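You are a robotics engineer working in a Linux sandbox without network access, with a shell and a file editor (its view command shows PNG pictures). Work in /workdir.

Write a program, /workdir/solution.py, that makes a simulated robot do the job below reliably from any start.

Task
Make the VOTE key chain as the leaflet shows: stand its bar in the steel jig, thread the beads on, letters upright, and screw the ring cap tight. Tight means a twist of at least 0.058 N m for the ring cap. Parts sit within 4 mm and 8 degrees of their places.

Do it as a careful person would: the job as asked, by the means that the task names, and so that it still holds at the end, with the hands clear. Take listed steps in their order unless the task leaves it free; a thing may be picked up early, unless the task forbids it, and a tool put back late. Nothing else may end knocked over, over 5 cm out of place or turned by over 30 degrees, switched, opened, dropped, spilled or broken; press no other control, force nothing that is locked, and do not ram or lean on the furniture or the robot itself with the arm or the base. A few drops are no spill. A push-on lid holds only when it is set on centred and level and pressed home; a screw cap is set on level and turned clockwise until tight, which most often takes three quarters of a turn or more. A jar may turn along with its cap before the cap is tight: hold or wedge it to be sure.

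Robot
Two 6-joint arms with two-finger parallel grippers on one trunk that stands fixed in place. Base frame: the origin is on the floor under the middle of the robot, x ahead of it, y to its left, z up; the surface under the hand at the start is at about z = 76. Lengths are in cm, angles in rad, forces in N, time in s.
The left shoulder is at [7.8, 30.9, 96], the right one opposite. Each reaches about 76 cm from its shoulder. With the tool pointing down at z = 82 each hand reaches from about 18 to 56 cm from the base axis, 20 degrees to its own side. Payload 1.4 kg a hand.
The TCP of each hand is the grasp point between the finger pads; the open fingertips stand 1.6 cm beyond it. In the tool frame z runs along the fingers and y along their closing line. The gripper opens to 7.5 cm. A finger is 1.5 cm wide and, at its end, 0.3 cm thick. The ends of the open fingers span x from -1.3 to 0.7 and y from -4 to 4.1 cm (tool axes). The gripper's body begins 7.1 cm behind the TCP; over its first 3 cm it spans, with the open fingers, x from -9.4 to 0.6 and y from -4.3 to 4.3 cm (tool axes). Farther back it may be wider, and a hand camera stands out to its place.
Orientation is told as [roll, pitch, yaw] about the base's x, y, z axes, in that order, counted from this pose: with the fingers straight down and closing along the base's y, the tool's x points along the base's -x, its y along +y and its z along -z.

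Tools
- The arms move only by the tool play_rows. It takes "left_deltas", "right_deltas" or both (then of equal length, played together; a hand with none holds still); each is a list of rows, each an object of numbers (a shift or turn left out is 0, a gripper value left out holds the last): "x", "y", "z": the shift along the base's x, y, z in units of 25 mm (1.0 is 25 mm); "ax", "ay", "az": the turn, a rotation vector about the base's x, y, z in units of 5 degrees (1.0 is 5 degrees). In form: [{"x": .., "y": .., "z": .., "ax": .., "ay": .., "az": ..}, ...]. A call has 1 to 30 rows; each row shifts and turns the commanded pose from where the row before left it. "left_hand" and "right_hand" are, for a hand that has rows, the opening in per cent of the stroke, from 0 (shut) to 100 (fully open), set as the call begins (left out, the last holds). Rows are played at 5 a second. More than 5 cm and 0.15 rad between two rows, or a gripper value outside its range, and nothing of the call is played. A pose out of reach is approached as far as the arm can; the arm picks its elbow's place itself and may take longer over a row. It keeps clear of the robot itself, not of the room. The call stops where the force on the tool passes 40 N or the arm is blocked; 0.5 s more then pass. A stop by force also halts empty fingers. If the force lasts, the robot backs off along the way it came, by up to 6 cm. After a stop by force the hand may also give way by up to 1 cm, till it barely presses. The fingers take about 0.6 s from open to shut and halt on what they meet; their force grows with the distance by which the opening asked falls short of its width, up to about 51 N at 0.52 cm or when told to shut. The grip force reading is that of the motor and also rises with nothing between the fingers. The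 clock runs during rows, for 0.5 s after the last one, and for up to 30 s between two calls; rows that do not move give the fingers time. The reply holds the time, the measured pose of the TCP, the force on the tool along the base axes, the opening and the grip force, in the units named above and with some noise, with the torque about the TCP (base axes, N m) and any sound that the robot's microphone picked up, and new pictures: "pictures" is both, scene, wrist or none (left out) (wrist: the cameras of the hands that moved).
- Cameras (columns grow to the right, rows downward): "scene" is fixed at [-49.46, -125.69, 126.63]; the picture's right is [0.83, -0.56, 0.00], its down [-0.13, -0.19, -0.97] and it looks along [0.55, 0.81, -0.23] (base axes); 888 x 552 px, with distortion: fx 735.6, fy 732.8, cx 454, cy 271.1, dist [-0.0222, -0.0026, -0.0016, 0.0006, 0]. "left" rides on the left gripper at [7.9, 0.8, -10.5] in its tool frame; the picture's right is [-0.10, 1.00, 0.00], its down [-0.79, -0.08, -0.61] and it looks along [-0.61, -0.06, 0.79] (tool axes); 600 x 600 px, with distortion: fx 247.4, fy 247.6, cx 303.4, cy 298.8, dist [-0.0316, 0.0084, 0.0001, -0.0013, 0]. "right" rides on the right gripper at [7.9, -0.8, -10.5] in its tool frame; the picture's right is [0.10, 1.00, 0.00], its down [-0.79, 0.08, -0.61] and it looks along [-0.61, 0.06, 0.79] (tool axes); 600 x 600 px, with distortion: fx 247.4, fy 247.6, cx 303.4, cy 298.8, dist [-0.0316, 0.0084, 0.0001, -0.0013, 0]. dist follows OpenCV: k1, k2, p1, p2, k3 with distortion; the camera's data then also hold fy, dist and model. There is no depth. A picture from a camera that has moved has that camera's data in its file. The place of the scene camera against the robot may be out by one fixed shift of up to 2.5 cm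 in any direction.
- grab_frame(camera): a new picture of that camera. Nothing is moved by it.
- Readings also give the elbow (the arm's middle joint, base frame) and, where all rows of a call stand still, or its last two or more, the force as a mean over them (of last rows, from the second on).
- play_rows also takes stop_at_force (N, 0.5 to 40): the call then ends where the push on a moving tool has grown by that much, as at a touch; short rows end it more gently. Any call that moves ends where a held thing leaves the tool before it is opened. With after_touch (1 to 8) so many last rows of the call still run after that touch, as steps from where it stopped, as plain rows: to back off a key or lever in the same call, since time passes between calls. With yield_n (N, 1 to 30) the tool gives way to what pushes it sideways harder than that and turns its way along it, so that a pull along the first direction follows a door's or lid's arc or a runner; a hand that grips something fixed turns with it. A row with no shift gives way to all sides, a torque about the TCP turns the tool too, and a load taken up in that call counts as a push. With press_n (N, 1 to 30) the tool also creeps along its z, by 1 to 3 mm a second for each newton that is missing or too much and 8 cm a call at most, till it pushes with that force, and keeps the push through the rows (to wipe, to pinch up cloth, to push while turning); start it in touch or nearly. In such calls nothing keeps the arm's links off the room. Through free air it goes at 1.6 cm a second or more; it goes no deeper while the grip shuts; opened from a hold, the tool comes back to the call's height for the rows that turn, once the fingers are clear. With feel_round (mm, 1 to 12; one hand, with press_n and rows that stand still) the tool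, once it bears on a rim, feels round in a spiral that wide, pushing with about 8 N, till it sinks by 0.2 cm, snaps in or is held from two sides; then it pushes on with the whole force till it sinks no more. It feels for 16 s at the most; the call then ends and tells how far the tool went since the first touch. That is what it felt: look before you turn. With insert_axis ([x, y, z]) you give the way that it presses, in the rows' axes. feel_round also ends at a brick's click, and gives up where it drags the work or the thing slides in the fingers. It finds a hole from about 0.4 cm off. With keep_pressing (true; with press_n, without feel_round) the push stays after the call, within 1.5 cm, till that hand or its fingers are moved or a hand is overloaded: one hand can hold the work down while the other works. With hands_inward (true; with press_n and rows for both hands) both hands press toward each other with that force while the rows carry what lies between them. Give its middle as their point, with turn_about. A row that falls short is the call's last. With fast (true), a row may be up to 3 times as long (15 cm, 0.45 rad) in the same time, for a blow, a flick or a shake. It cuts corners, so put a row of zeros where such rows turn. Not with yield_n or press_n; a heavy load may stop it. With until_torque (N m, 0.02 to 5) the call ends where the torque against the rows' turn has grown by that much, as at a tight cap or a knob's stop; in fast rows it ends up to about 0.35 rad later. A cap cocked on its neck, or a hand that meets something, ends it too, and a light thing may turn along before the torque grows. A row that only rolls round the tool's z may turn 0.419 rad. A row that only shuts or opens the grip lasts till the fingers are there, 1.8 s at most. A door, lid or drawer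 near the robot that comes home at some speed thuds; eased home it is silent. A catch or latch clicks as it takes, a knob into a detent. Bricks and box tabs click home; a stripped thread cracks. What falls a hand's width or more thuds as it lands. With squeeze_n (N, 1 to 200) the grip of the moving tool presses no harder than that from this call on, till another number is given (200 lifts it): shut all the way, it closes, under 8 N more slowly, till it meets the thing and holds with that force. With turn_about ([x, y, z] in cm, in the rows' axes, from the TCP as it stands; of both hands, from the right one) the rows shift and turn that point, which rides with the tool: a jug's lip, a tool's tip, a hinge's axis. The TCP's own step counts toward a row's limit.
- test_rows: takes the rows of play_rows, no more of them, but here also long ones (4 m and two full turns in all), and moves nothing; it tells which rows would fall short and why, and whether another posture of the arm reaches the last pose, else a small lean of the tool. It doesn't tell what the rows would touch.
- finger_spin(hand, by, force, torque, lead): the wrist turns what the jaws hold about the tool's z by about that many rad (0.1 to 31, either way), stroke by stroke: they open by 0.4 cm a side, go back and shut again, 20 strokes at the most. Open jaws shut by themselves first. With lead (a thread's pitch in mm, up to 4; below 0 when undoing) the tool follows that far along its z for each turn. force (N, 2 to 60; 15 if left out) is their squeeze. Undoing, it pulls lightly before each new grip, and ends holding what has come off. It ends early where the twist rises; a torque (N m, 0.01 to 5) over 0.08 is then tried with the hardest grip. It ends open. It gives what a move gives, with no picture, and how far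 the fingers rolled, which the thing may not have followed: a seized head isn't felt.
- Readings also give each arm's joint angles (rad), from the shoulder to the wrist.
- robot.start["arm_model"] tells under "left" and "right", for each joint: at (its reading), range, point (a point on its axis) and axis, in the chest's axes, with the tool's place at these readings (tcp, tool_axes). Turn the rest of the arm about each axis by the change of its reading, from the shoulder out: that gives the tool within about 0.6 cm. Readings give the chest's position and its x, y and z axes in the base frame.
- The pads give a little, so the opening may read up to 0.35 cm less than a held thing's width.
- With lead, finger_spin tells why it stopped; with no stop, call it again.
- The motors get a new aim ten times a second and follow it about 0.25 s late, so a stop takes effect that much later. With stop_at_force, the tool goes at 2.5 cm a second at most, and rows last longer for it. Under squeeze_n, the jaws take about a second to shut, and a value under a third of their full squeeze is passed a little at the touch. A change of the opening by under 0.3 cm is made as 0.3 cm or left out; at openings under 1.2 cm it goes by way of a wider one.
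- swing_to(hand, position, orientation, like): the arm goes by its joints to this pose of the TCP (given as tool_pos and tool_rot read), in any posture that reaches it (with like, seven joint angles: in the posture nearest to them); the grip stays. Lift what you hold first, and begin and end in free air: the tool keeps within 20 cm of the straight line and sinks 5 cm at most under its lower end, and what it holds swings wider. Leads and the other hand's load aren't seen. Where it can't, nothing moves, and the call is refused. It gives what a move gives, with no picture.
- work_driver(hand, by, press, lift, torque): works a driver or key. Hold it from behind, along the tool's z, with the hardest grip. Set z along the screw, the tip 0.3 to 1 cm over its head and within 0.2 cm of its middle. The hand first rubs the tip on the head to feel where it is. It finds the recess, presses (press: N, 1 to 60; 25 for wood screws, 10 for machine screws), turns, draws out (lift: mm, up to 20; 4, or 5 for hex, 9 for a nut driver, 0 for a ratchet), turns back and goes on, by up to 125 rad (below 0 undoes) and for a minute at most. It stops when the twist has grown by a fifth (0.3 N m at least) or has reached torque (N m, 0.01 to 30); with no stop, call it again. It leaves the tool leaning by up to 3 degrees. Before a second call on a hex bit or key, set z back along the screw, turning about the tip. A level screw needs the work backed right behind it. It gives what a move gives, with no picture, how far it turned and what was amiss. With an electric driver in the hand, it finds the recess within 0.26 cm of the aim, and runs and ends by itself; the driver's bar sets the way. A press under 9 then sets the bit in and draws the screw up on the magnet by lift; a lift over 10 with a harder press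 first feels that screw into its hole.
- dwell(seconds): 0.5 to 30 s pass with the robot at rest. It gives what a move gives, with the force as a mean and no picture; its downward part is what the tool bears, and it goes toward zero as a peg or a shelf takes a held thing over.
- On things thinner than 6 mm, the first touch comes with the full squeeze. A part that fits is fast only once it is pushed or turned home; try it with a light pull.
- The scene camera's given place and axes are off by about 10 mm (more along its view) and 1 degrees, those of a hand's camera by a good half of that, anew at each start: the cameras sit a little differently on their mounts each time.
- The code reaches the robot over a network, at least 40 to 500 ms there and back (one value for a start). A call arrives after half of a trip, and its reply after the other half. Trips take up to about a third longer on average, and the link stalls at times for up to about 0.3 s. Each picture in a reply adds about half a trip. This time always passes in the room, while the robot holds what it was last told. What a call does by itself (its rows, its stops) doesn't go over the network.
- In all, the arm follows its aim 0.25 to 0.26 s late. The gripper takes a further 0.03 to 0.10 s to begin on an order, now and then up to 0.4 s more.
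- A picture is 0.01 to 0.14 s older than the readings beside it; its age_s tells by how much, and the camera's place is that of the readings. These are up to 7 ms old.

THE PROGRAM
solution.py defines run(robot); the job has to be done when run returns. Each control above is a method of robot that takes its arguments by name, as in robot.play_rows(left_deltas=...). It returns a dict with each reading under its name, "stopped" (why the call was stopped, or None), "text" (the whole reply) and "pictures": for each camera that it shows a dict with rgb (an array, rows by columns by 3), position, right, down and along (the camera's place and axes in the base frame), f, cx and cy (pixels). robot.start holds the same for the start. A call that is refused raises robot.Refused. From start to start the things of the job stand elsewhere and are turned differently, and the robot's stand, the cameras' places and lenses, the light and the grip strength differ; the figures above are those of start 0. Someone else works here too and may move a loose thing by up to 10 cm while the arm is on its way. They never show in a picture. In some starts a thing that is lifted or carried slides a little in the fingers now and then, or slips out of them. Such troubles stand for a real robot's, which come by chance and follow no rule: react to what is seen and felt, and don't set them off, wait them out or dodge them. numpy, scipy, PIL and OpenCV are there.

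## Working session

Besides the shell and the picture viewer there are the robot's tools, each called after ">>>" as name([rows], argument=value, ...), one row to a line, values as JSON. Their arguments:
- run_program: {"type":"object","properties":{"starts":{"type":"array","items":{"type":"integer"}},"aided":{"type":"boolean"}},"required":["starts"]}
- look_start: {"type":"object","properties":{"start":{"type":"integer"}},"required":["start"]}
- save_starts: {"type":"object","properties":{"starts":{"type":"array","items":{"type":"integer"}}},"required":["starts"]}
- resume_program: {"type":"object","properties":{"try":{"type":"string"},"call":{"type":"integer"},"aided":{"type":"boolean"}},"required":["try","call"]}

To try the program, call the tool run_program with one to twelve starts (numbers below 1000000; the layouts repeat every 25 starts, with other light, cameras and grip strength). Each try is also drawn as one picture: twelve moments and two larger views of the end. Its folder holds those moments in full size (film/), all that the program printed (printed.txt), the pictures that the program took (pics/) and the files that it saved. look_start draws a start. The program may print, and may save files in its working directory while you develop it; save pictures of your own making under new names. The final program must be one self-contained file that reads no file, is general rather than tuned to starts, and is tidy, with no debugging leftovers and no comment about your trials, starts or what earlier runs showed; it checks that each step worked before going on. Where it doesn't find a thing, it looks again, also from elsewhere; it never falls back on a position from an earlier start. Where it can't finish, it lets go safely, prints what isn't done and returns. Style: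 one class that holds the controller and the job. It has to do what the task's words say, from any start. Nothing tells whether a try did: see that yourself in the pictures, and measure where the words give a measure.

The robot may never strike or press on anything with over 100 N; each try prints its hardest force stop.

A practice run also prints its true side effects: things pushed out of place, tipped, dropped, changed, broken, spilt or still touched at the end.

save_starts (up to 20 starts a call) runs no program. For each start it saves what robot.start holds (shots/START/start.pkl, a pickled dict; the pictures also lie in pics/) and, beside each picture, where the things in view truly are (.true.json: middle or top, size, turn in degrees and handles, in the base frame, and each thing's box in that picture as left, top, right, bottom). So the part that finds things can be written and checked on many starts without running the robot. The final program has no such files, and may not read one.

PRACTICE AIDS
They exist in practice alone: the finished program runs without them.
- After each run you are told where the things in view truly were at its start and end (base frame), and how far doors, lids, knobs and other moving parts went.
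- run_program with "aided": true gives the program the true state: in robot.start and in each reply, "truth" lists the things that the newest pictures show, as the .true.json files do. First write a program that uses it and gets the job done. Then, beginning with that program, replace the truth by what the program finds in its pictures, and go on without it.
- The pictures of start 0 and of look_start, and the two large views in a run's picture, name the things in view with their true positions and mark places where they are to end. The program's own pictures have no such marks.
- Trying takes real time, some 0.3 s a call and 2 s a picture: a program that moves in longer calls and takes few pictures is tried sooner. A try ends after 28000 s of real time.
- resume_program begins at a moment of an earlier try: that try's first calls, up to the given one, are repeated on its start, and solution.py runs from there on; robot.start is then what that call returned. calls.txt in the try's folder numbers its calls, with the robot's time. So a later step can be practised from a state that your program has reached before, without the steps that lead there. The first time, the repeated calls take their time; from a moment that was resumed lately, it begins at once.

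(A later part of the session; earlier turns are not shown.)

```bash
cd /workdir; sed -n 40,80p dev/p2.py; cat dev/p2b.py dev/p3.py
```

```text
    """How high a part's frame lies over the bar's underside once it is put on."""
    if name not in BEADS:
        return {"bar": 0.0, "cap": BAR_LENGTH - CAP_MOUTH}[name]
    return FOOT[2] + sum(2 * half_height(below) for below in BEADS[:BEADS.index(name)]) + half_height(name)


def corners_of(name):
    signs = np.array(list(itertools.product((-0.5, 0.5), (-0.5, 0.5), np.linspace(-0.5, 0.5, 5))))
    return np.vstack([signs * size + centre for centre, size in SOLIDS[kind_of(name)]])


# A model is a function of the eye's place in the part's frame. It gives the edges seen from there, as rows of
# point, direction, weight of "lighter on its left" and weight of "an edge either way".

def edge(a, b, gap, light=0.0, plain=1.0):
    a, b = np.asarray(a, float), np.asarray(b, float)
    count = max(1, round(norm(b - a) / gap))
    along = (np.arange(count)[:, None] + 0.5) / count
    return np.hstack([a + along * (b - a), np.tile(np.r_[(b - a) / count, light, plain], (count, 1))])


def outline(points, gap, light=0.0, plain=1.0):
    return np.vstack([edge(a, b, gap, light, plain) for a, b in zip(points, np.roll(points, -1, axis=0))])


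def circle(centre, axis, radius, count, light=0.0, plain=1.0):
    """A circle, anticlockwise as seen from where axis points."""
    axis = unit(np.asarray(axis, float))
    u = unit(np.cross(axis, [0.31, 0.83, 0.47]))
    v = np.cross(axis, u)
    angles = np.arange(count)[:, None] * 2 * np.pi / count
    spokes, ways = np.cos(angles) * u + np.sin(angles) * v, np.cos(angles) * v - np.sin(angles) * u
    return np.hstack([centre + radius * spokes, ways * radius * 2 * np.pi / count, np.tile([light, plain], (count, 1))])


def box_edges(eye, centre, size, gap, rim=(0.0, 1.0), brim=(0.0, 0.4), rounding=0.0):
    """A box's edges, with one pair of weights for its outline and one for edges between two faces in view."""
    half, centre, rows = np.array(size) / 2, np.array(centre, float), []
    for k, (i, j) in enumerate(((1, 2), (2, 0), (0, 1))):
        for si, sj in itertools.product((-1, 1), repeat=2):
            seen = int(si * (eye[i] - centre[i]) > half[i]) + int(sj * (eye[j] - centre[j]) > half[j])


# ---------------------------------------------------------------- finding things on the bench

CUBE_SIDES = np.array([np.eye(3), rx(np.pi)] + [rz(k * np.pi / 2) @ rx(np.pi / 2) for k in range(4)])


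def blobs(mask, places):
    """The places (x, y) of each patch of a mask, the largest first."""
    labels, count = ndimage.label(mask)
    return sorted((places[labels == k + 1][:, :2] for k in range(count)), key=len, reverse=True)


def rectangle(points):
    """The middle, length, breadth and heading of the smallest rectangle round points."""
    middle, (a, b), angle = cv2.minAreaRect(np.float32(points))
    return np.array(middle), max(a, b), min(a, b), rad(angle) + (np.pi / 2 if b > a else 0.0)


def opened(mask, size):
    return cv2.morphologyEx(np.uint8(mask), cv2.MORPH_OPEN, np.ones((size, size), np.uint8))


def find_board(views):
    """The pose of the wooden board, or None."""
    top = TABLE + BOARD[2]
    image, places = plan_view(views, *BENCH, top, 0.2)
    wood = (image[..., 0] - image[..., 2]) / (image.sum(-1) + 0.1) > 0.1
    for patch in blobs(opened(wood, 9), places):
        middle, length, breadth, yaw = rectangle(patch)
        if abs(length - BOARD[0]) < 3 and abs(breadth - BOARD[1]) < 2.5:
            T = pose(rz(yaw), [*middle, top])
            T = fit(board_model, views_of(views, T[:3, 3], 10, 4.0), T, blurs=(0.8, 0.5, 0.3, 0.15, 0.1))[0]
            ends = [T, T @ pose(rz(np.pi))]
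            blocks = [fit(block_model, views_of(views, apply(end, BLOCK_AT), 6), end, (0, 0, 0, 0.1, 0.1, 0.1))[1]
                      for end in ends]
            return ends[int(np.argmax(blocks))]
    return None


def find_table(views):
    """A frame on the table's front edge with x away from the robot, and rows (x, y, how far it is bare all round)."""
    image, places = plan_view(views, *BENCH, TABLE, 0.25)
    light, tint = image.mean(-1), (image[..., 0] - image[..., 2]) / (image.sum(-1) + 0.1)
    labels, _ = ndimage.label(opened((light > 0.6) & (np.abs(tint) < 0.06), 5))
    bare = (labels > 0) & (np.bincount(labels.ravel())[labels] > 2400)
    front = places[bare.argmax(0), np.arange(bare.shape[1])][bare.any(0)]
    slope, start = stats.siegelslopes(front[:, 0], front[:, 1])
    room = 0.25 * ndimage.distance_transform_edt(np.pad(bare, 1))[1:-1, 1:-1]
    return pose(rz(-np.arctan(slope)), [start, 0.0, TABLE]), np.c_[places[::4, ::4, :2].reshape(-1, 2), room[::4, ::4].ravel()]


def triangulate(views, pairs):
    """The places of matched features that were seen from clearly different directions."""
    places = []
    for i, j, rays_i, rays_j in pairs:
        A, B = views[i].T, views[j].T
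        a, b, base = rays_i @ A[:3, :3].T, rays_j @ B[:3, :3].T, B[:3, 3] - A[:3, 3]
        cosine = (a * b).sum(1)
        along = (a @ base - cosine * (b @ base)) / (1 - cosine ** 2 + 1e-9)
        good = (np.abs(epipolar(A, B, rays_i, rays_j)[0]) < 0.8) & (cosine < np.cos(rad(10))) & (along > 3)
        places.append((A[:3, 3] + a * along[:, None])[good])
    return np.vstack(places)


def find_plane(points, normal, within, width):
    """The unit normal, near the given one, and the points of the plane that holds most of the points."""
    random, best = np.random.default_rng(0), points[:0]
    for a, b, c in points[random.integers(len(points), size=(600, 3))]:
        tried = unit(np.cross(b - a, c - a))
        if abs(tried @ normal) > np.cos(within):
            best = max(best, points[np.abs((points - a) @ tried) < width], key=len)
    if len(best) < 20:
        return None, best
    for _ in range(3):
        middle = best.mean(0)
        found = np.linalg.eigh(np.cov(best.T))[1][:, 0]
        best = points[np.abs((points - middle) @ found) < width]
    return found * np.sign(found @ normal), best


def find_leaflet(views, points, board):
    """The pose of the leaflet that stands behind the board, or None."""
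    behind = points - board[:3, 3]
    behind = points[(behind[:, 0] > 0) & (behind[:, 0] < 30) & (behind[:, 2] > 1) & (behind[:, 2] < 32)]
    normal, sheet = find_plane(behind, ry(LEAFLET_LEAN)[:, 0], 0.4, 0.25) if len(behind) > 20 else (None, None)
    if normal is None:
        return None
    R = rz(heading(normal)) @ ry(LEAFLET_LEAN)
    foot = sheet.mean(0) - R[:, 2] * (sheet[:, 2].mean() - TABLE) / R[2, 2]
    middle = np.array([0.0, 0.0, 10.0])
    seen = views_of(views, foot + R @ middle, 8, 4.0)
    shifts = np.outer(np.arange(-16, 16, 0.3), R[:, 1])
    T = best_of(leaflet_model, seen, foot + R @ middle, [R], shifts, 0.5, 1, middle, 38.0)[0]
    return fit(leaflet_model, seen, T, SLIDING, blurs=(0.4, 0.2))[0]


def sweep(model, views, tiles, turns, heights, blur, size):
    """Poses on square tiles of the bench where a thing of this size seems to be, the likeliest first."""
    shifts, found = grid_of(TILE / 2, blur, heights), []
    for centre in tiles:
        patches = close_ups(views_of(views, centre, 6), centre, 0.8 * TILE + size, blur)
        for R in turns if len(patches) > 1 else ():
            scores = agreement(model, patches, pose(R, centre), np.broadcast_to(R, (len(shifts), 3, 3)), centre + shifts)
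            found += [(scores[k], pose(R, centre + shifts[k])) for k in np.argsort(-scores)[:150] if scores[k] > 0.1]
    poses = []
    for _, T in sorted(found, key=lambda pair: -pair[0]):
        if all(np.hypot(*(T[:2, 3] - other[:2, 3])) > 1.3 * size for other in poses):
            poses.append(T)
    return poses


def best_fit(model, views, options, **how):
    return max((fit(model, views, T, **how) for T in options), key=lambda found: found[1], default=(None, -1.0))


def find_jig(views, tiles, empty, guesses):
    """The jig's pose, at one of the guesses or on the tiles, and how well it fits."""
    model, turns = functools.partial(jig_model, empty=empty), [rz(a) for a in rad(np.arange(0, 180, 15))]

    def options():
        yield from guesses
        yield from sweep(model, views, tiles, turns, (TABLE + JIG[2] - tiles[0][2],), 0.5, 5.0)[:12]

    best = (None, -1.0)
    for T in options():
        if len(seen := views_of(views, T[:3, 3], 7, 2.0)) > 1:
            best = max(best, fit(model, seen, T, SLIDING, blurs=(0.4, 0.2, 0.1, 0.06)), key=lambda found: found[1])
        if best[1] > 0.42:
            break
    return best


def colour_at(views, centre):
    """The white-balanced colour of a bead's body at centre."""
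    colours = []
    for view in views:
        spots = [circle(centre, view.T[:3, 3] - centre, radius, 16)[:, :3] for radius in (0.4, 0.65)]
        colours.append(sample(view.rgb, project(view, np.vstack(spots))) / white_of(view))
    return np.vstack(colours)


def kinds_for(colours):
    """The kinds of part that may show these colours."""
    red, green, blue = (colours / (colours.sum(1, keepdims=True) + 0.05)).T
    if np.mean((red > 0.5) & (green < 0.26)) > 0.25:
        return ["T"]
    if np.mean(blue > 0.43) > 0.25:
        return ["V"]
    if np.mean(colours.max(1) < 0.22) > 0.45:
        return ["bar", "O", "E"]
    return ["E"] if np.mean(blue < 0.16) > 0.4 else ["round", "O", "cap", "E"]


def search(name, views, centre):
    """The pose of a part that lies, stands or leans with its body near centre, and how well it fits."""
    model, kind = model_of(name), kind_of(name)
    near, close = grid_of(0.4, 0.2, (-0.4, 0.0, 0.4)), grid_of(0.1, 0.1, (-0.1, 0.0, 0.1))
    if kind == "cube":
        leans = [np.eye(3)] + [rz(a) @ rx(rad(25)) @ rz(-a) for a in rad(np.arange(0, 360, 60))]
        turns = [lean @ rz(a) for lean in leans for a in rad(np.arange(0, 90, 15))]
        blanks = [fit(blank_model, views, T, blurs=(0.15,))[0] for T in best_of(blank_model, views, centre, turns, near, 0.2, 3)]
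        options = [T for blank in blanks
                   for T in best_of(model, views, blank[:3, 3], blank[:3, :3] @ CUBE_SIDES, close, 0.12, 2)]
        return best_fit(model, views, options)
    if kind == "round":
        turns = [np.eye(3)] + [rz(a) @ rx(rad(tilt)) for tilt, step in ((25, 60), (50, 30), (78, 18))
                               for a in rad(np.arange(0, 360, step))]
        options = best_of(model, views, centre, turns, grid_of(0.5, 0.1), 0.12, 4)
        return best_fit(model, views, options, sway=(0.5, 0.5, 0.5, 0.3, 0.3, 0.07), blurs=(0.12, 0.06))
    if kind == "cap":
        turns = [rz(a) @ rx(rad(tilt)) @ rz(rad(roll)) for a in rad(np.arange(0, 360, 15))
                 for tilt, roll in ((0, 0), (80, 0), (98, 0), (113, 0), (95, -25), (95, 25))]
        options = [T for body in (0.7, RING_HEIGHT)
                   for T in best_of(model, views, centre, turns, near * 1.5, 0.22, 3, body * UP, 5.0)]
        return best_fit(model, views, options)
    turns = [rz(a) for a in rad(np.arange(0, 90, 15))] + [rz(a) @ rx(np.pi / 2 + 0.04) for a in rad(np.arange(0, 360, 6))]
    model = functools.partial(bar_model, BLOCK[2])
    options = [T for body in (1.0, 1.8) for T in best_of(model, views, centre, turns, near, 0.25, 2, body * UP, 13.0)]
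    return best_fit(model, views, options)


def squared_up(name, T):
    """T without its tilt, where the part rests nearly flat on one of its faces."""
    axes = T[:3, :3].T if kind_of(name) == "cube" else T[None, :3, 2]
    axis = axes[np.abs(axes[:, 2]).argmax()]
    axis = axis * np.sign(axis[2])
    within = {"cube": 10, "round": 14}.get(kind_of(name), 5)
    return pose(turn_onto(axis, UP) @ T[:3, :3], T[:3, 3]) if angle_between(axis, UP) < rad(within) else T

# ---------------------------------------------------------------- room for the hand

def finger_section(z):
    """A finger's back edge, front edge and thickness at the tool's z."""
    return [np.interp(-z, -FINGER[:, 0], FINGER[:, k]) for k in (1, 2, 3)]


@functools.cache
def hand_shape(hand):
    """Balls (x, y, z, radius, finger) that cover a hand; finger is -1 or 1 for those that ride on one."""
    balls = []
    for z in np.r_[1.6:-0.5:-0.3, -1.0:-6.3:-0.65]:
        back, front, thick = finger_section(z)
        gap = 0.3 if z > -0.9 else 0.7
        for x in np.linspace(back, front, int((front - back) / gap) + 2):
            for y in np.linspace(0, thick, int(thick / 0.9) + 2):
                balls += [(x, side * y, z, 0.0, side) for side in (-1, 1)]
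    balls += [(x, y, z, 1.0, 0) for x in np.linspace(-8.8, 0.6, 9) for y in np.linspace(-3.8, 3.8, 7)
              for z in (-7.1, -9.4)]
    balls += [(-4.4, 0.0, z, 3.6, 0) for z in (-11.5, -13.5, -15.5)]
    balls += [(x, 0.8 * SIDE[hand], -11.5, 0.9, 0) for x in np.arange(0.0, 7.0)]
    balls += [(8.3, 0.8 * SIDE[hand], -11.0, 2.4, 0)]
    return np.array(balls)


def hand_balls(hand, T, width):
    """The centres and radii of balls that cover the hand at T and its forearm."""
    shape = hand_shape(hand)
    centres = apply(T, shape[:, :3] + np.outer(shape[:, 4], [0.0, width / 2, 0.0]))
    q = joints_for(T, hand)
    if q is None:
        return centres, shape[:, 3]
    chain = arm_chain(q, hand)[0]
    arm = np.vstack([np.linspace(chain[1], chain[2], 7), np.linspace(chain[2], chain[3], 3)])
    return np.vstack([centres, arm]), np.r_[shape[:, 3], [4.0] * 7, [4.8] * 3]


def thinned(centres, radii):
    """Fewer balls, for distances that need not be exact."""
    keep = (radii > 0) | (np.arange(len(radii)) % 5 == 0)
    return centres[keep], radii[keep]


def box(T, centre, size):
    return T @ pose(p=centre), np.array(size, float) / 2


def clearance(centres, radii, boxes, least=10.0):
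    """The least gap between balls and boxes, up to least."""
    columns = np.ascontiguousarray(centres.T)
    low, high = (columns - radii).min(1), (columns + radii).max(1)
    middles, reaches = np.array([T[:3, 3] for T, _ in boxes]).reshape(-1, 3), [half @ half for _, half in boxes]
    bounds = norm(middles - np.clip(middles, low, high), axis=1) - np.sqrt(reaches)
    for k in np.argsort(bounds):
        if bounds[k] > max(least, 0.0):
            break
        T, half = boxes[k]
        over = np.abs(T[:3, :3].T @ (columns - T[:3, 3:])) - half[:, None]
        outside = np.sqrt((np.maximum(over, 0.0) ** 2).sum(0))
        least = min(least, (outside + np.minimum(over.max(0), 0.0) - radii).min())
    return least


def is_hidden(place, sight, boxes):
    """Whether one of the boxes stands in front of a place that is seen along this line."""
    return clearance(place - np.outer(np.arange(1.7, 10.0, 0.4), unit(sight)), 0.3, boxes, 0.0) < 0


def body_gap(q, hand):
    """The gap that a hand and its wrist leave to the robot's body at these joint angles, up to 3."""
    T = arm_chain(q, hand)[1]
    if min(apply(T, [WRIST, (8.3, 0.0, -11.0), (0.0, 0.0, 0.0)])[:, 0]) > 26.0:
        return 3.0
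    return clearance(*hand_balls(hand, T, STROKE), [box(np.eye(4), *solid) for solid in BODY], 3.0)


def cheapest_way(costs, is_free):
    """The stops that follow stop 0 on the cheapest way to stop 1 over free legs, or None if none is soon found."""
    free = set()
    for _ in range(300):
        toward, way = csgraph.dijkstra(costs, indices=1, return_predecessors=True)[1], [0]
        while toward[way[-1]] >= 0:
            way.append(toward[way[-1]])
        for leg in zip(way, way[1:]):
            if leg not in free and not is_free(*leg):
                costs[leg] = costs[leg[::-1]] = np.inf
                break
            free.add(leg)
        else:
            return way[1:] or None
    return None


def hand_mask(lens, eye, width, size):
    """1 where a camera, at eye in a gripper's tool frame, sees past that gripper to what it holds."""
    camera, mask = Record(lens=lens, T=eye), np.ones(size, np.uint8)
    solids = [list(itertools.product((-9.4, 1.3), (-4.9, 4.9), (-6.2, -11.0))),
              list(itertools.product((-7.0, -1.5), (-3.2, 3.2), (-9.0, -15.0)))]
    for side in (-1, 1) if abs(eye[1, 3]) < 3 else (np.sign(eye[1, 3]),):
        sections = [list(itertools.product((back, front), (side * width / 2, side * (width / 2 + thick)), (z,)))
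                    for z, back, front, thick in np.vstack([FINGER, [-7.6, *FINGER[-1, 1:]]])]
        solids += [a + b for a, b in zip(sections, sections[1:])]
    for corners in solids:
        if apply(inv(eye), corners)[:, 2].min() > 0.5:
            cv2.fillConvexPoly(mask, cv2.convexHull(np.int32(np.round(project(camera, corners)))), 0)
    return cv2.erode(mask, np.ones((3, 3), np.uint8))


# ---------------------------------------------------------------- ways to hold and to rest the parts

PITCHES, YAWS = rad(np.arange(-180, 180, 7.5)), rad(np.arange(0, 360, 15))


def hover_for(name):
    """How high over its hold on a part the hand may travel."""
    return HOVER + 3.5 * (name == "bar")


def grasp(key, R, point, inside, width, spare=1.2, cost=0.0):
    """A hold with the tool's axes R and the part's point at inside in the tool frame.

    Holds that the part's symmetry makes alike have the same key.
    """
    return Record(key=key, T=pose(R, point - R @ inside), point=np.array(point, float), width=width,
                  opening=width + spare, cost=cost)


def clears_ring(option):
    """Whether fingers that hold the cap like this keep off its ring."""
    x, y, z = apply(inv(option.T), circle(RING_HEIGHT * UP, (0, 1, 0), RING, 40)[:, :3]).T
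    back, front, _ = finger_section(z)
    return np.max([back - x, x - front, z - FINGER[0, 0], option.width / 2 - np.abs(y)], axis=0).min() > WIRE + 0.08


def cap_grasps():
    """Holds on the cap's barrel, across its ring from above, and on the ring's wire with one finger in the ring."""
    found = []
    for k, pitch in enumerate(PITCHES):
        if rad(70) < abs(pitch) < rad(130):
            for (j, yaw), (spare, cost) in itertools.product(enumerate(YAWS), ((1.2, 0.0), (0.6, 0.5))):
                barrel = (grasp(("barrel", k, j % 12), aim(yaw, pitch), height * UP, (0.1, 0.0, 1.2), 2 * BARREL, spare, cost)
                          for height in (0.6, 0.45, 0.3))
                found += itertools.islice(filter(clears_ring, barrel), 1)
        elif rad(-10) < pitch < rad(50):
            how = (RING_HEIGHT * UP, (0.0, 0.0, 0.8))
            found += [grasp(("ring flat", k), aim(yaw, pitch), *how, 2 * WIRE, 2.6) for yaw in YAWS[::12]]
            found += [grasp(("ring edges", k), aim(yaw, pitch), *how, 2 * (RING + WIRE), 1.6) for yaw in YAWS[6::12]]
    for key in itertools.product(["wire"], range(-90, 91, 30), (0, 180), (-20, 0, 20), (-25, 0, 12, 25)):
        along, flip, roll, pitch = rad(key[1:])
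        for side in (rz(0.0), rz(np.pi)):
            R = side @ ry(along) @ rx(np.pi / 2)
            found.append(grasp(key, R @ rx(roll) @ aim(flip, pitch), RING_HEIGHT * UP + RING * R[:, 1], (0.05, 0.0, 1.3),
                               2 * WIRE + 0.1, 0.8))
    return found


@functools.cache
def grasps_for(kind):
    if kind == "cap":
        return cap_grasps()
    found, centre = [], np.zeros(3)
    for k, pitch in enumerate(PITCHES):
        level, across = [aim(yaw, pitch) for yaw in YAWS], [rx(s * np.pi / 2) @ aim(0.0, pitch) for s in (-1, 1)]
        if kind == "cube":
            for depth, spare, cost in ((1.15, 1.2, 0.0), (1.15, 0.6, 0.5), (1.55, 0.8, 0.8), (1.85, 0.6, 1.5)):
                how = (centre, (0.1, 0.0, depth), 2 * CUBE, spare, cost)
                found += [grasp(("letters", k), R, *how) for R in level[::6]]
                found += [grasp(("holes", s, k % 12), R, *how) for s, R in enumerate(across)]
        elif kind == "round":
            for spare, cost in ((1.2, 0.0), (0.6, 0.5)):
                found += [grasp(("waist", k), R, centre, (0.15, 0.0, 1.2), 2 * BALL, spare, cost) for R in level]
                found += [grasp(("holes",), R, centre, (0.15, 0.0, 1.25), 2 * BALL_HALF, spare, cost) for R in across]
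        else:
            found += [grasp(("shaft", k, j % 6), R, 7.0 * UP, (0.0, 0.0, 0.5), 2 * SHAFT, 1.6) for j, R in enumerate(level)]
    return found


def holds_of(name, hands=HANDS, without=()):
    """The pairs of hand and kind of hold that there are for a part."""
    return {(hand, option.key) for hand in hands for option in grasps_for(kind_of(name)) if option.key[0] not in without}


def rests_for(kind):
    """The poses in which a part may be put down, over the origin."""
    if kind == "cube":
        return [pose(rz(yaw) @ side, CUBE * UP) for side in CUBE_SIDES for yaw in YAWS[:6]]
    if kind == "round":
        lying = [pose(rz(yaw) @ CUBE_SIDES[2], BALL * UP) for yaw in YAWS[:12:3]]
        return lying + [pose(side, BALL_HALF * UP) for side in CUBE_SIDES[:2]]
    if kind == "bar":
        return [pose(rz(yaw)) @ pose(rx(np.pi / 2), (0.0, 5.0, FOOT[0] / 2)) for yaw in YAWS]
    return [pose(rz(yaw)) @ pose(rx(rad(tilt)) @ rz(rad(roll)), (0.0, 2.0, height)) for yaw in YAWS[::2]
            for tilt, roll, height in ((98, 0, 0.8), (91, 24, 0.7), (91, -24, 0.7))]
```

```bash
cd /workdir; cat dev/p4.py dev/p5.py
```

```text
# ---------------------------------------------------------------- the controller and the job

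class KeyChainJob:
    def __init__(self, robot):
        self.robot = robot
        self.reply = robot.start
        self.mount = {hand: inv(reading_pose(robot.start, hand)) @ camera_pose(robot.start["pictures"][hand])
                      for hand in HANDS}
        self.lens = {hand: lens_of(robot.start["pictures"][hand]) for hand in HANDS}
        self.size = robot.start["pictures"]["right"]["rgb"].shape[:2]
        self.errors = {hand: np.zeros(len(ARM_ERROR)) for hand in HANDS}
        self.level = np.eye(4)
        self.command = {hand: reading_pose(robot.start, hand) for hand in HANDS}
        self.lead = {hand: np.zeros(3) for hand in HANDS}
        self.bias = {hand: np.zeros(3) for hand in HANDS}
        self.high, self.views, self.pairs = [], [], []
        self.board = self.edge = self.leaflet = self.bare = None
        self.parts = {}
        self.load = dict.fromkeys(HANDS)
        self.mounted, self.placed = [], 0
        self.turned, self.tight = 0.0, False
        self.attempt, self.setbacks = (None, None), collections.Counter()
        self.random = np.random.default_rng(0)

    # ------------------------------------------------------------ where the hands are

    def eye(self, hand):
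        return nudged(self.mount[hand], self.errors[hand][6:])

    def joints(self, hand):
        return joints_for(reading_pose(self.reply, hand), hand)

    def tool_at(self, hand, q):
        """The true pose of the fingers where the joints read q."""
        return shifted(self.level @ arm_chain(q + joint_error(q, hand, self.errors[hand]), hand)[1], self.bias[hand])

    def tool(self, hand):
        return self.tool_at(hand, self.joints(hand))

    def joints_to_read(self, hand, T):
        """What the joints read with the fingers truly at T, or None out of reach."""
        q = joints_for(inv(self.level) @ shifted(T, -self.bias[hand]), hand)
        return None if q is None else q - joint_error(q, hand, self.errors[hand])

    def slack(self, hand, T):
        """How far the arm is from a joint's end or the robot's body with the fingers at T; negative out of reach."""
        q = self.joints_to_read(hand, T)
        least = -1.0 if q is None else min(((q - JOINT_LOW) * LOW_WEIGHT).min(), (JOINT_HIGH - q).min())
        return least if least < -0.1 or (gap := body_gap(q, hand)) >= 3.0 else min(least, 0.05 * gap)

    def width(self, hand):
        return self.reply[hand + "_width"]

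    # ------------------------------------------------------------ moving

    def play(self, paths, widths=None, **options):
        """Commands a list of poses, as they are read, for each hand; tells why it stopped, if it did."""
        count = max(map(len, paths.values()))
        rows = {}
        for hand, path in paths.items():
            poses = [self.command[hand]] + path + path[-1:] * (count - len(path))
            steps = [between(a, b) / np.repeat([rad(5), 2.5], 3) for a, b in zip(poses, poses[1:])]
            rows[hand] = [dict(zip(("ax", "ay", "az", "x", "y", "z"), map(float, step))) for step in steps]
            self.command[hand] = path[-1]
        for hand, width in (widths or {}).items():
            options[hand + "_hand"] = float(np.clip(100 * width / STROKE, 0, 100))
        for first in range(0, count, 30):
            deltas = {hand + "_deltas": rows[hand][first:first + 30] for hand in rows}
            self.reply = self.robot.play_rows(**deltas, **options)
            if why := self.reply["stopped"] or "out of reach" * ("out of reach" in self.reply["text"]):
                break
        for hand in paths:
            reading = reading_pose(self.reply, hand)
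            if why or norm(between(reading, self.command[hand])[3:]) > 2.5:
                self.command[hand], self.lead[hand] = reading, np.zeros(3)
        return why

    def move(self, paths, widths=None, **options):
        """Plays paths along which nothing should be met."""
        if why := self.play(paths, widths, **options):
            raise RuntimeError("a move was cut short: %s" % why)

    def grip(self, hand, width, **options):
        self.move({hand: [self.command[hand]]}, {hand: width}, **options)

    def joint_path(self, hand, stops, step=3.5):
        """Poses, as they are read, along straight lines in the joints from here through these joint angles."""
        # The arm's own command drifts from the sum of the rows, so it is reckoned anew from the reading.
        self.command[hand] = nudged(self.command[hand], 0.7 * between(self.command[hand], reading_pose(self.reply, hand)))
        path, q = [], joints_for(self.command[hand], hand)
        q = self.joints(hand) if q is None else q
        for goal in stops:
            fine = [arm_chain(a, hand)[1] for a in np.linspace(q, goal, 13)]
            longest = max(max(norm(d[3:]) / step, norm(d[:3]) / 0.135) for d in map(between, fine, fine[1:]))
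            path += [arm_chain(a, hand)[1] for a in np.linspace(q, goal, int(12 * longest) + 2)[1:]] + fine[-1:]
            q = goal
        self.lead[hand], self.bias[hand] = np.zeros(3), np.zeros(3)
        # A nearly straight arm takes longer to come to rest.
        return path + path[-1:] * (4 if q[2] < 1.0 else 0)

    def line_path(self, hand, stops, step):
        """Poses, as they are read, that take the fingers straight through these true poses."""
        path = [self.command[hand]]
        for T in stops:
            if self.slack(hand, T) < -0.02:
                raise RuntimeError("the way leads out of the arm's reach")
            start = path[-1]
            way = between(start, shifted(arm_chain(self.joints_to_read(hand, T), hand)[1], self.lead[hand]))
            count = int(max(norm(way[3:]) / step, norm(way[:3]) / 0.11)) + 1
            path += [nudged(start, way * k / count) for k in range(1, count + 1)]
        return path[1:]

    def slide(self, hand, *stops, step=0.5, **options):
        self.move({hand: self.line_path(hand, stops, step)}, **options)

    def lower(self, hand, T, rise=0.6, step=0.3):
        """After a move down, brings the fingers down onto T with the lead that the joints' friction then needs."""
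        trail = self.command[hand][:3, 3] - reading_pose(self.reply, hand)[:3, 3]
        self.lead[hand] = np.clip(0.3 * self.lead[hand] + 0.7 * trail, -0.6, 0.6)
        self.slide(hand, shifted(T, rise * UP), T, step=step)

    def obstacles(self, without=()):
        """Boxes that cover the bench and what stands on it."""
        boxes = [box(self.edge, (39.7, 0.0, -2.5), (80.0, 300.0, 5.0)), box(self.board, -BOARD[2] / 2 * UP, BOARD),
                 box(self.board, BLOCK_AT + BLOCK[2] / 2 * UP, BLOCK),
                 box(self.leaflet, (4.85, 0.0, 15.5), (10.0, LEAFLET[0] + 1.5, 32.0)),
                 box(self.edge, (apply(inv(self.edge), self.leaflet[:3, 3])[0] + 20.0, 0.0, 15.0), (20.0, 300.0, 30.0))]
        boxes += [box(self.board, peg + 0.2 * UP, (0.35, 0.35, 0.5)) for peg in PEGS]
        for name, T in self.parts.items():
            if name not in without and not self.is_held(name):
                boxes += [box(T, *solid) for solid in SOLIDS[kind_of(name)]]
        return boxes

    def is_held(self, name):
        return any(load is not None and load.name == name for load in self.load.values())

    def balls(self, hand, T, width):
        """The centres and radii of balls that cover a hand at T, its forearm and its load."""
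        centres, radii = hand_balls(hand, T, width)
        if (load := self.load[hand]) is None:
            return centres, radii
        corners = apply(T @ load.T, corners_of(load.name))
        return np.vstack([centres, corners]), np.r_[radii, np.zeros(len(corners))]

    def other_balls(self, hand):
        return thinned(*self.balls(OTHER[hand], self.tool(OTHER[hand]), self.width(OTHER[hand])))

    def room(self, hand, T, width, boxes, other=None):
        """The least gap that the hand at T leaves to these boxes and to the balls of the other hand."""
        centres, radii = self.balls(hand, T, width)
        gap = clearance(centres, radii, boxes, 3.0)
        if other is not None:
            centres, radii = thinned(centres, radii)
            gap = min(gap, (distance.cdist(centres, other[0]) - radii[:, None] - other[1]).min() - 2.0)
        return gap

    def withdraw(self, hand, length=4.0):
        """Draws a hand off what it is near, in the direction that leaves it the most room."""
        T, boxes, other = self.tool(hand), self.obstacles(), self.other_balls(hand)
        back, inward = -T[:3, 2], unit((shoulder(hand) - T[:3, 3]) * [1, 1, 0])

        def merit(way):
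            stops = [shifted(T, share * length * way) for share in (0.1, 0.2, 0.35, 0.6, 1.0)]
            gaps = [min(self.room(hand, stop, self.width(hand), boxes, other), 2.0) for stop in stops]
            return gaps[-1] + sum(gap + 20 * min(gap, 0.1) for gap in gaps) - 50 * (self.slack(hand, stops[-1]) < 0.02)

        ways = unit(np.array([UP, back, back + UP, back * [1, 1, 0.01], inward + UP, inward]))
        self.slide(hand, shifted(T, length * max(ways, key=lambda way: merit(way) + 0.2 * way[2])))

    def route(self, hand, goal, width):
        """Joint angles through which the hand gets to goal with room around it and its load, or None."""
        boxes, other, start = self.obstacles(), self.other_balls(hand), self.tool(hand)
        ends = [(T[:3, 3], self.room(hand, T, width, boxes, other)) for T in (start, goal)]
        if ends[1][1] < 0:
            return None

        def is_free(q):
            T = self.tool_at(hand, q)
            wanted = min([1.5] + [gap - 0.2 + 0.15 * norm(T[:3, 3] - end) for end, gap in ends])
            return self.room(hand, T, width, boxes, other) >= wanted and body_gap(q, hand) > 0.4

        def leg_is_free(a, b):
            return all(map(is_free, np.linspace(a, b, int(np.abs(b - a) @ LEVERS / 1.5) + 2)[1:-1]))

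        vias = [pose(aim(-0.3 * SIDE[hand], 0.4), [x, 20.0 * SIDE[hand], 98.0]) for x in (30.0, 40.0)]
        for T in (start, goal):
            high = max(97 - T[2, 3], 2)
            vias += [shifted(T, by) for by in ([0, 0, 4], [0, 0, 10], [-3, 0, 8], [-6, 0, high], [-12, 0, 6], -6 * T[:3, 2])]
        stops = [self.joints(hand), self.joints_to_read(hand, goal)]
        vias = [self.joints_to_read(hand, T) for T in vias if self.slack(hand, T) > 0.02]
        for _ in range(3):
            stops += filter(is_free, vias)
            # A leg counts by its length, and for more where a load that slipped would miss the table.
            places = apply(inv(self.edge), [self.tool_at(hand, q)[:3, 3] for q in stops])
            overhang = np.maximum(3.0 - places[:, 0], 0.0) * (self.load[hand] is not None)
            costs = distance.cdist(stops, stops, w=LEVERS ** 2) + 1.0 + 2 * (overhang + overhang[:, None])
            if way := cheapest_way(costs, lambda a, b: leg_is_free(stops[a], stops[b])):
                return [stops[k] for k in way]
            shares = self.random.choice([0.0, 0.0, 0.3, 0.7, 1.0, 1.0], (50, 1))
            vias = stops[0] + shares * (stops[1] - stops[0]) + 0.3 * self.random.standard_normal((50, 6))
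            vias = np.clip(vias, JOINT_LOW + 0.1 / LOW_WEIGHT, JOINT_HIGH - 0.1)
        return None

    def try_travel(self, hand, goal, width=None):
        """Takes a hand to goal through free air, sending the other hand aside if need be; False with no free way."""
        if self.slack(hand, goal) < 0:
            return False
        span = max(self.width(hand), width or 0.0)
        if self.room(hand, goal, span, [], self.other_balls(hand)) < 1.0 or (way := self.route(hand, goal, span)) is None:
            self.park(OTHER[hand])
            if width is not None and width < span:
                self.grip(hand, span := width)
            way = self.route(hand, goal, span)
        if way is not None:
            self.move({hand: self.joint_path(hand, way)}, None if width is None else {hand: width})
        return way is not None

    def travel(self, hand, goal, width=None):
        if not self.try_travel(hand, goal, width):
            raise RuntimeError("no free way for the %s hand" % hand)

    def park(self, hand):
        goal = pose(aim(0.0, 0.35), [30.0, 42.0 * SIDE[hand], 97.0])
        if norm(self.tool(hand)[:3, 3] - goal[:3, 3]) > 2:
            way = self.route(hand, goal, self.width(hand))
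            if way is not None:
                self.move({hand: self.joint_path(hand, way)})

    # ------------------------------------------------------------ looking

    def snap(self, hand):
        """A picture from a hand's camera, placed by the arm's readings."""
        picture = self.robot.grab_frame(camera=hand)["pictures"][hand]
        q = joints_for(camera_pose(picture) @ inv(self.mount[hand]), hand)
        return self.located(Record(hand=hand, rgb=picture["rgb"], lens=self.lens[hand], q=q, mount=self.mount[hand]))

    def located(self, view):
        """The view with its pose and the mask of what both hands leave clear, as their poses are now known."""
        hand, other = view.hand, OTHER[view.hand]
        view.T = self.tool_at(hand, view.q) @ self.eye(hand)
        past_other = hand_mask(view.lens, inv(self.tool(other)) @ view.T, self.width(other), self.size)
        view.clear = hand_mask(view.lens, self.eye(hand), self.width(hand), self.size) & cv2.erode(past_other, None)
        return view

    def viewpoint(self, hand, target, reach, dislike, other=None):
        """The cost and the pose from which a hand's camera best sees target, given a dislike of each line of sight."""
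        eye, width, here = self.eye(hand), self.width(hand), self.tool(hand)
        mask = cv2.erode(hand_mask(self.lens[hand], eye, width, self.size), np.ones((51, 51), np.uint8))
        boxes, options = self.obstacles() + [box(self.edge, (40.0, 0.0, 2.5), (80.0, 300.0, 5.0))], []
        for yaw, pitch, below in itertools.product(heading(target - shoulder(hand)) + rad(np.arange(-90, 91, 15)),
                                                   rad([-10, 5, 20, 35, 48, 60]), rad([0, 12, 24, 36])):
            R = aim(yaw, pitch)
            sight = eye[:3, :3] @ [0.0, -np.sin(below), np.cos(below)]
            if sample(mask, project(Record(lens=self.lens[hand], T=eye), eye[:3, 3] + sight)) < 1:
                continue
            sight = R @ sight
            cost = dislike(sight)
            for far in (1.0, 1.25, 1.6, 2.1):
                T = pose(R, target - reach * far * sight - R @ eye[:3, 3])
                way = 0.1 * norm(T[:3, :3] - here[:3, :3]) + norm(T[:3, 3] - here[:3, 3]) / 100
                options.append((far + cost + way, T))
        for cost, T in sorted(options, key=lambda option: option[0]):
            if self.slack(hand, T) > 0.06 and self.room(hand, T, width, boxes, other) > 1.5:
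                return cost, T
        return np.inf, None

    def inspect(self, target, count, hands=HANDS, reach=13.0, slope=rad(60), apart=0.7):
        """New views of a place from different sides."""
        def dislike(sight):
            novelty = min([angle_between(sight, target - view.T[:3, 3]) for view in views] + [apart])
            return 0.8 * abs(dip(sight) - slope) - 2 * novelty + is_hidden(target, sight, boxes)

        views, boxes = [], self.obstacles()
        for _ in range(count):
            options = [(*self.viewpoint(hand, target, reach, dislike), hand) for hand in hands]
            for _, T, hand in sorted(options, key=lambda option: option[0] + 2 * (self.load[option[2]] is not None)):
                if T is not None and self.try_travel(hand, T):
                    views.append(self.snap(hand))
                    break
        return views

    # ------------------------------------------------------------ getting to know the bench

    def take_in(self, views, spreads):
        """Adds views to those of the bench, learns the arms' errors from them all and finds the board."""
        for view in views:
            view.features = find_features(view)
            self.pairs += [(len(self.views), k, *shared) for k, known in enumerate(self.views)
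                           if (shared := match_features(view, known))]
            self.views.append(view)
        self.shift_views(inv(self.level))
        adjust(self.views, self.pairs, self.errors, spreads)
        board = find_board(self.high)
        if board is None:
            raise RuntimeError("the board is not to be seen")
        board = fit(board_model, views_of(self.views, board[:3, 3], 16, 4.0), board, blurs=(0.15, 0.1))[0]
        self.board = pose(rz(heading(board[:3, 0])), [*board[:2, 3], TABLE + BOARD[2]])
        self.level = self.board @ inv(board)
        self.shift_views(self.level)

    def shift_views(self, T):
        for view in self.views:
            view.T = T @ view.T

    def tiles(self, centre=None, radius=np.inf):
        """The middles of square tiles that cover the bench round the board, or their part round centre."""
        board, front = (apply(inv(self.edge), T[:3, 3]) for T in (self.board, self.leaflet))
        xs, ys = np.arange(TILE / 2, front[0] + 9, TILE), board[1] + np.arange(-36, 27, TILE)
        tiles = apply(self.edge, list(itertools.product(xs, ys, [0.8])))
        leaflet = self.obstacles()[3:4]
        return [tile for tile in tiles if clearance(tile[None], 0.0, leaflet) > -1.5
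                and (centre is None or np.hypot(*(tile - centre)[:2]) < radius)]

    def scan(self):
        """Pictures of the bench from high up, with both wrists turned many ways."""
        views = []
        for right, left in SCAN:
            goals = {hand: pose(aim(rad(yaw), rad(pitch)), [x, y, z])
                     for hand, (x, y, z, yaw, pitch) in zip(HANDS, (right, left))}
            if self.leaflet is None:
                paths = {hand: self.joint_path(hand, [self.joints_to_read(hand, goals[hand])]) for hand in HANDS}
                self.move(paths, dict.fromkeys(HANDS, STROKE))
                views += [self.snap(hand) for hand in HANDS]
            else:
                views += [self.snap(hand) for hand in HANDS if self.try_travel(hand, goals[hand])]
        return views

    def map_bench(self):
        """Finds the table's edge, the leaflet, the jig and the bar, which the hands have to keep clear of."""
        self.edge, self.bare = find_table(self.high)
        leaflet = find_leaflet(self.high, triangulate(self.views, self.pairs), self.board)
        if leaflet is None:
            raise RuntimeError("the leaflet is not to be seen")
        self.leaflet, known = leaflet, self.parts.get("jig")
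        jig, score = find_jig(self.views, self.tiles(), not self.placed, [] if known is None else [known])
        if score < 0.3:
            raise RuntimeError("the jig is not to be seen")
        if known is not None and jig[:3, 0] @ known[:3, 0] < 0:
            jig = jig @ pose(rz(np.pi))
        stack = ORDER[:self.placed]
        self.parts = {name: jig @ inv(known) @ T if name in stack else T
                      for name, T in self.parts.items() if name in stack or self.is_held(name)}
        self.parts["jig"] = jig
        self.identify(["bar"], self.views, [apply(self.board, BLOCK_AT + 1.5 * UP)], 0.3)
        if "bar" in self.parts and norm(self.parts["bar"][:3, 3] - apply(self.board, BLOCK_AT)) < 0.6:
            self.parts["bar"] = pose(self.board[:3, :3], self.parts["bar"][:3, 3])

    def close_views(self):
        """Pictures of the board and the jig from nearby."""
        jig, views = self.parts["jig"][:3, 3], []
        along = sorted((apply(self.board, (x, y, 0.0)) for x, y in ((-9, -4), (-5, 3), (0, -4), (5, 3), (11, -2))),
                       key=lambda place: place[1])
        for place in along[::-1]:
            views += self.inspect(place, 2, ("left",), reach=15.0, slope=rad(50))
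        self.park("left")
        for place in along[2::-1] + [jig]:
            views += self.inspect(place, 2, ("right",), reach=15.0, slope=rad(50))
        return views + self.inspect(jig + 9 * UP, 3, ("right",), reach=15.0, slope=rad(20), apart=1.0)

    def survey(self):
        """Looks the whole bench over; the same pictures calibrate the arms."""
        self.high, self.views, self.pairs = self.scan(), [], []
        self.take_in(self.high, (20, 12, 8, 5, 3, 2, 1.5, 1, 0.7, 0.5, 0.5, 0.5))
        self.map_bench()
        self.take_in(self.close_views(), (6, 4, 3, 2, 1.5, 1, 0.7, 0.5, 0.5))
        self.map_bench()
        name = ORDER[len(self.mounted)]
        if self.placed > len(self.mounted) and not self.check_seated(name, []):
            self.placed -= 1
            del self.parts[name]
        if not self.look_for(ORDER, [self.high, self.views], self.views, 0.35):
            board, views = apply(inv(self.edge), self.board[:3, 3]), []
            for side in (22, 14, 6, -2, -10, -20, -30):
                views += self.inspect(apply(self.edge, board + (0.0, side, 0.0)), 3, reach=19.0)
            self.look_for(ORDER, [views], views, 0.31)
        if name not in self.parts:
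            self.check_seated(name, [], 0.33)

    # ------------------------------------------------------------ finding the parts

    def identify(self, names, views, places, least):
        """Enters those of the named parts that the views show at these places; gives the places left in doubt."""
        doubtful = []
        for place in places:
            missing = [name for name in names if name not in self.parts]
            boxes = self.obstacles()
            open_views = [view for view in views if not is_hidden(place, place - view.T[:3, 3], boxes)]
            seen = max(views_of(open_views, place, 6), views_of(views, place, 3), key=len)
            taken = boxes[3:5] + boxes[5 + len(PEGS):]
            if not missing or len(seen) < 2 or clearance(place[None], 0.0, taken) < 0.35:
                continue
            kinds = kinds_for(colour_at(seen, place))
            wanted = {name.split()[-1]: name for name in missing[::-1]}
            if not any(kind in wanted for kind in kinds):
                continue
            best = (-1.0, None, None)
            for kind in kinds:
                if best[0] < 0.5 and (kind in wanted or kind in LETTERS):
                    T, score = search(kind, seen, place)
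                    best = max(best, (score - 0.06 * (kind == "round"), kind, T), key=lambda found: found[0])
            score, kind, T = best
            if kind in wanted and score >= least:
                self.parts[wanted[kind]] = squared_up(kind, T)
            elif score >= 0.27:
                doubtful.append((-score, tuple(place)))
        return [np.array(place) for _, place in sorted(doubtful)]

    def look_for(self, names, sweeps, views, least):
        """Searches the bench for the named parts, with a closer look at places in doubt; True if all were found."""
        doubtful, tried = [], np.zeros((1, 3))
        areas = [(self.tiles(), (0.0, BOARD[2]), 20), (self.tiles(self.parts["jig"][:3, 3], 1.3 * TILE), (JIG[2],), 3)]
        for batch in sweeps:
            if any(name not in self.parts for name in names):
                places = [T[:3, 3] for tiles, heights, count in areas
                          for T in sweep(lump_model, batch, tiles, [np.eye(3)], heights, 0.2, 1.0)[:count]]
                places = [place for place in places if norm(tried - place, axis=1).min() > 0.5]
                tried = np.vstack([tried] + places)
                doubtful += self.identify(names, views, places, 0.42)
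        for place in doubtful[:5]:
            if any(name not in self.parts for name in names):
                self.identify(names, self.inspect(place, 3), [place], least)
        return all(name in self.parts for name in names)

    def find_again(self, name):
        """Looks at a part that was put down, since it may have settled another way."""
        place = apply(self.parts[name], SOLIDS[kind_of(name)][0][0])
        views = self.inspect(place, 3)
        del self.parts[name]
        self.identify([name], views, [place], 0.33)

    def confirm(self, name, hand, within=0.5):
        """Sets a hand's pose right against a resting part; False where its camera doesn't show that part there."""
        model = functools.partial(bar_model, BLOCK[2]) if name == "bar" else model_of(name)
        shift = misplacement(self.snap(hand), Record(model=model, T=self.parts[name], point=np.zeros(3)), within)
        if shift is not None:
            self.bias[hand] = self.bias[hand] + shift
        return shift is not None
```

```bash
cd /workdir; cat dev/p6.py
```

```text
    # ------------------------------------------------------------ planning

    def effort(self, hand, T, opening, boxes, rise):
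        """How awkward it is for a hand to come down onto T from that far over it; None where it can't."""
        slack = self.slack(hand, T)
        if slack < 0.04 or (slack := min(slack, self.slack(hand, shifted(T, rise * UP)))) < 0.04:
            return None
        centres, radii = hand_balls(hand, T, opening)
        if (floor := clearance(centres, radii, boxes[:2])) < -0.1 or (gap := clearance(centres, radii, boxes[2:], 2.0)) < -0.1:
            return None
        low = clearance(centres + 0.5 * UP, radii, boxes[:2])
        grazing = 40 * (max(0.02 - floor, 0.0) + max(0.1 - gap, 0.0))
        pitch = np.arctan2(-T[2, 0], -T[2, 2])
        posture = min(1.5 * (pitch - 0.4) ** 2, 2.0) + 4 * T[2, 1] ** 2
        return 0.08 / slack + 0.25 / max(gap, 0.1) + 0.3 / max(low, 0.1) + grazing + posture

    def outlook(self, hand, T):
        """How badly both cameras could watch a small part meet the bar's tip, with the hand that holds it at T."""
        sight = -T[:3, :3] @ self.eye(hand)[:3, 3]
        away = abs(wrap(-SIDE[hand] * heading(sight) - rad(65)))
        return 4 * np.clip(away - rad(40), 0.0, 1.0) if dip(sight) < rad(44) else np.inf

    def holds_at(self, name, T, keys, boxes, rise, plain=True, known=None, watched=False):
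        """For each of these pairs of hand and kind of hold, the cost and the grasp that take or leave a part at T best."""
        found, known = {}, {} if known is None else known
        for option in grasps_for(kind_of(name)):
            up = T[2, :3] @ option.T[:3, :3]
            if up[2] > 0.2 or abs(up[1]) > 0.6 or (plain and option.cost):
                continue
            for key in keys.intersection(itertools.product(HANDS, [option.key])):
                tool = T @ option.T
                extra = option.cost + 4.0 * self.setbacks[name, key] + (self.outlook(key[0], tool) if watched else 0.0)
                if found.get(key, (1e3,))[0] < extra + 2.0:
                    continue
                mark = (key[0], option.opening, (tool[:3].round(2) + 0.0).tobytes())
                if mark not in known:
                    known[mark] = self.effort(key[0], tool, option.opening, boxes, rise)
                if known[mark] is not None and known[mark] + extra < found.get(key, (np.inf,))[0]:
                    found[key] = (known[mark] + extra, option)
        return found

    def spots(self, name):
        """Free places to put a part down: handy for the right hand, for the left, for both, and near the part."""
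        reach = norm(corners_of(name), axis=1).max() if name in ("bar", "cap") else 0.0
        places = [np.r_[x, y, TABLE] for x, y, room in self.bare if room >= 2.5 + 0.4 * reach]
        places += [apply(self.board, (x, 0.0, 0.0)) for x in (-6.0, -3.0, 0.2, 3.4, 6.6, 9.8) if reach < 6]
        boxes = self.obstacles([name])
        boxes = boxes[2:5] + boxes[5 + len(PEGS):]
        gaps = np.array([min(clearance(place[None] + UP, 0.0, boxes), 7.0) for place in places])
        places, gaps = np.array(places)[gaps > 2.6 + 0.4 * reach], gaps[gaps > 2.6 + 0.4 * reach]
        far = {hand: np.abs(norm(places[:, :2] - shoulder(hand)[:2], axis=1) - 35) for hand in HANDS}
        near = norm(places - self.parts[name][:3, 3], axis=1)
        costs = (far["right"] + 0.1 * near, far["left"] + 0.3 * near, np.maximum(*far.values()), far["right"] + near)
        return [places[k] for k in {int(np.argmin(cost - 1.5 * gaps + 4 * self.whim(name, len(gaps)))) for cost in costs}]

    def whim(self, name, count=None):
        """A random cost that makes the choices differ after troubles with a part."""
        return self.random.uniform(0.0, 1.5 * min(self.setbacks[name], 3), count)

    def plan(self, name, goals, top, keys):
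        """The next move that brings a part down from the height top to a goal (pose, cost) in one of these holds.

        It names a hand, its grasp, where to take the part and whether that is the goal or a rest on the way.
        """
        boxes, onward, known = self.obstacles([name]), {}, {}
        for T, extra in goals:
            holds = self.holds_at(name, T, keys, boxes, top - T[2, 3], watched=top > TABLE + BAR_LENGTH)
            for key, (cost, option) in holds.items():
                if (cost := cost + extra + self.whim(name)) < onward.get(key, (np.inf,))[0]:
                    onward[key] = (cost, T, option, True)
        first = {(hand, load.grasp.key): (0.0, load.grasp) for hand, load in self.load.items() if load is not None}
        first = first or self.holds_at(name, self.parts[name], holds_of(name), boxes, hover_for(name), False)

        def best(holds):
            return min([(cost + onward[key][0], key) for key, (cost, _) in holds.items() if key in onward],
                       default=(np.inf, None))

        for useful, enough in ((set(first) | set(onward), 7.5), (holds_of(name), 18.0)):
            if best(first)[0] < enough:
                break
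            rests = [shifted(T, spot) for spot in self.spots(name) for T in rests_for(kind_of(name))]
            rests = [(T, self.holds_at(name, T, useful, boxes, hover_for(name), True, known)) for T in rests]
            for T, holds in rests * 3:
                rest_cost = best(holds)[0] + 3.0
                for key, (cost, option) in holds.items():
                    if cost + rest_cost < onward.get(key, (np.inf,))[0]:
                        onward[key] = (cost + rest_cost, T, option, False)
        key = best(first)[1]
        if key is None:
            raise RuntimeError("no way to take the %s" % name)
        (_, T, there, final), here = onward[key], first[key][1]
        return Record(key=key, grasp=here, to=pose(T[:3, :3] @ there.T[:3, :3] @ here.T[:3, :3].T, T[:3, 3]), final=final)

    # ------------------------------------------------------------ taking and leaving parts

    def holds(self, hand):
        """Whether the fingers stand as wide as their load is."""
        width = self.load[hand].grasp.width
        return max(width - 0.45, 0.4 * width) < self.width(hand) < width + 0.3

    def held_pose(self, hand):
        return self.tool(hand) @ self.load[hand].T

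    def carrying(self, hand, T):
        """The tool's pose that has the held part at T."""
        return T @ inv(self.load[hand].T)

    def see_load(self, hand):
        """Corrects the held part's place in the hand, where it may have slid, by a new view; gives that view."""
        load, held, view = self.load[hand], self.held_pose(hand), self.snap(hand)
        right, down, _ = sight_axes(view, apply(held, load.grasp.point))
        T, score = track(model_of(load.name), view, held, np.array([0.25 * right, 0.8 * down]), trust=0.05)
        if not self.holds(hand) or score < 0.2:
            raise RuntimeError("the %s isn't in the fingers as it should be" % load.name)
        load.T, self.parts[load.name] = inv(self.tool(hand)) @ T, T
        return view

    def close_in(self, name, hand, goal):
        """Comes down round a part under the eye of the hand's camera; False where it is gone or something is in the way."""
        if not self.confirm(name, hand, 0.7):
            return False
        self.slide(hand, shifted(goal, 2.0 * UP), step=0.7)
        if not self.confirm(name, hand):
            return False
        for rise in (1.6, 0.6, 0.6):
            self.lower(hand, goal, rise, 0.4)
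            self.confirm(name, hand, 0.25)
            off = between(self.tool(hand), goal)[3:]
            if norm(off) > 0.6 or (norm(off) < 0.17 and abs(off @ goal[:3, 1]) < 0.09):
                break
        return norm(off) < 0.4

    def take_hold(self, name, hand, option, hover, squeeze=SQUEEZE):
        """Goes to that height over a part, comes down and shuts the fingers on it."""
        goal = self.parts[name] @ option.T
        self.travel(hand, shifted(goal, hover * UP), option.opening)
        if self.close_in(name, hand, goal):
            self.grip(hand, 0.0, squeeze_n=TOUCH)
            self.grip(hand, 0.0, squeeze_n=squeeze)
            T = pose(option.T[:3, :3].T, (inv(self.tool(hand)) @ self.parts[name])[:3, 3])
            self.load[hand] = Record(name=name, grasp=option, seated=False, T=shifted(T, [0.0, -apply(T, option.point)[1], 0.0]))
            if self.holds(hand):
                return
            self.load[hand] = None
            self.grip(hand, max(option.opening, self.width(hand) + 0.6))
        self.slide(hand, shifted(goal, hover * UP))
        raise RuntimeError("the %s could not be taken where it was" % name)

    def pick(self, name, hand, option):
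        self.take_hold(name, hand, option, hover_for(name))
        self.slide(hand, shifted(self.tool(hand), 3.0 * UP))
        self.see_load(hand)

    def let_go(self, hand, T):
        """Opens the fingers, leaving their load at T, and draws them off."""
        load, width = self.load[hand], max(self.load[hand].grasp.width, self.width(hand))
        self.parts[load.name], self.load[hand] = T, None
        if "ring" in load.grasp.key[0]:
            self.grip(hand, load.grasp.opening)
            self.slide(hand, shifted(self.tool(hand), RING_HOVER * UP))
        else:
            self.grip(hand, width + min(load.grasp.opening - load.grasp.width, 0.9))
            self.withdraw(hand)

    def put_down(self, hand, T):
        self.travel(hand, shifted(self.carrying(hand, T), 3.0 * UP))
        self.slide(hand, shifted(self.carrying(hand, T), 1.5 * UP))
        self.see_load(hand)
        self.lower(hand, self.carrying(hand, T), 1.2)
        self.let_go(hand, T)

    def set_aside(self, hand):
        name = self.load[hand].name
        goals = [(shifted(T, spot), 0.0) for spot in self.spots(name) for T in rests_for(kind_of(name))]
        self.put_down(hand, self.plan(name, goals, TABLE + 5.0, holds_of(name)).to)

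    def fetch(self, name, goals, top, hands=HANDS[:1]):
        """Gets a part into a hand, held so that it can come down onto one of the goals; tells the hand and the goal."""
        for _ in range(6):
            if name not in self.parts:
                raise RuntimeError("the %s is not to be found" % name)
            self.attempt = (name, None)
            step = self.plan(name, goals, top, holds_of(name, hands, ("holes", "wire")))
            hand, self.attempt = step.key[0], (name, step.key)
            if self.load[hand] is None:
                self.pick(name, hand, step.grasp)
            if step.final:
                return hand, step.to
            self.put_down(hand, step.to)
            self.find_again(name)
        raise RuntimeError("the %s could not be turned the right way" % name)
```

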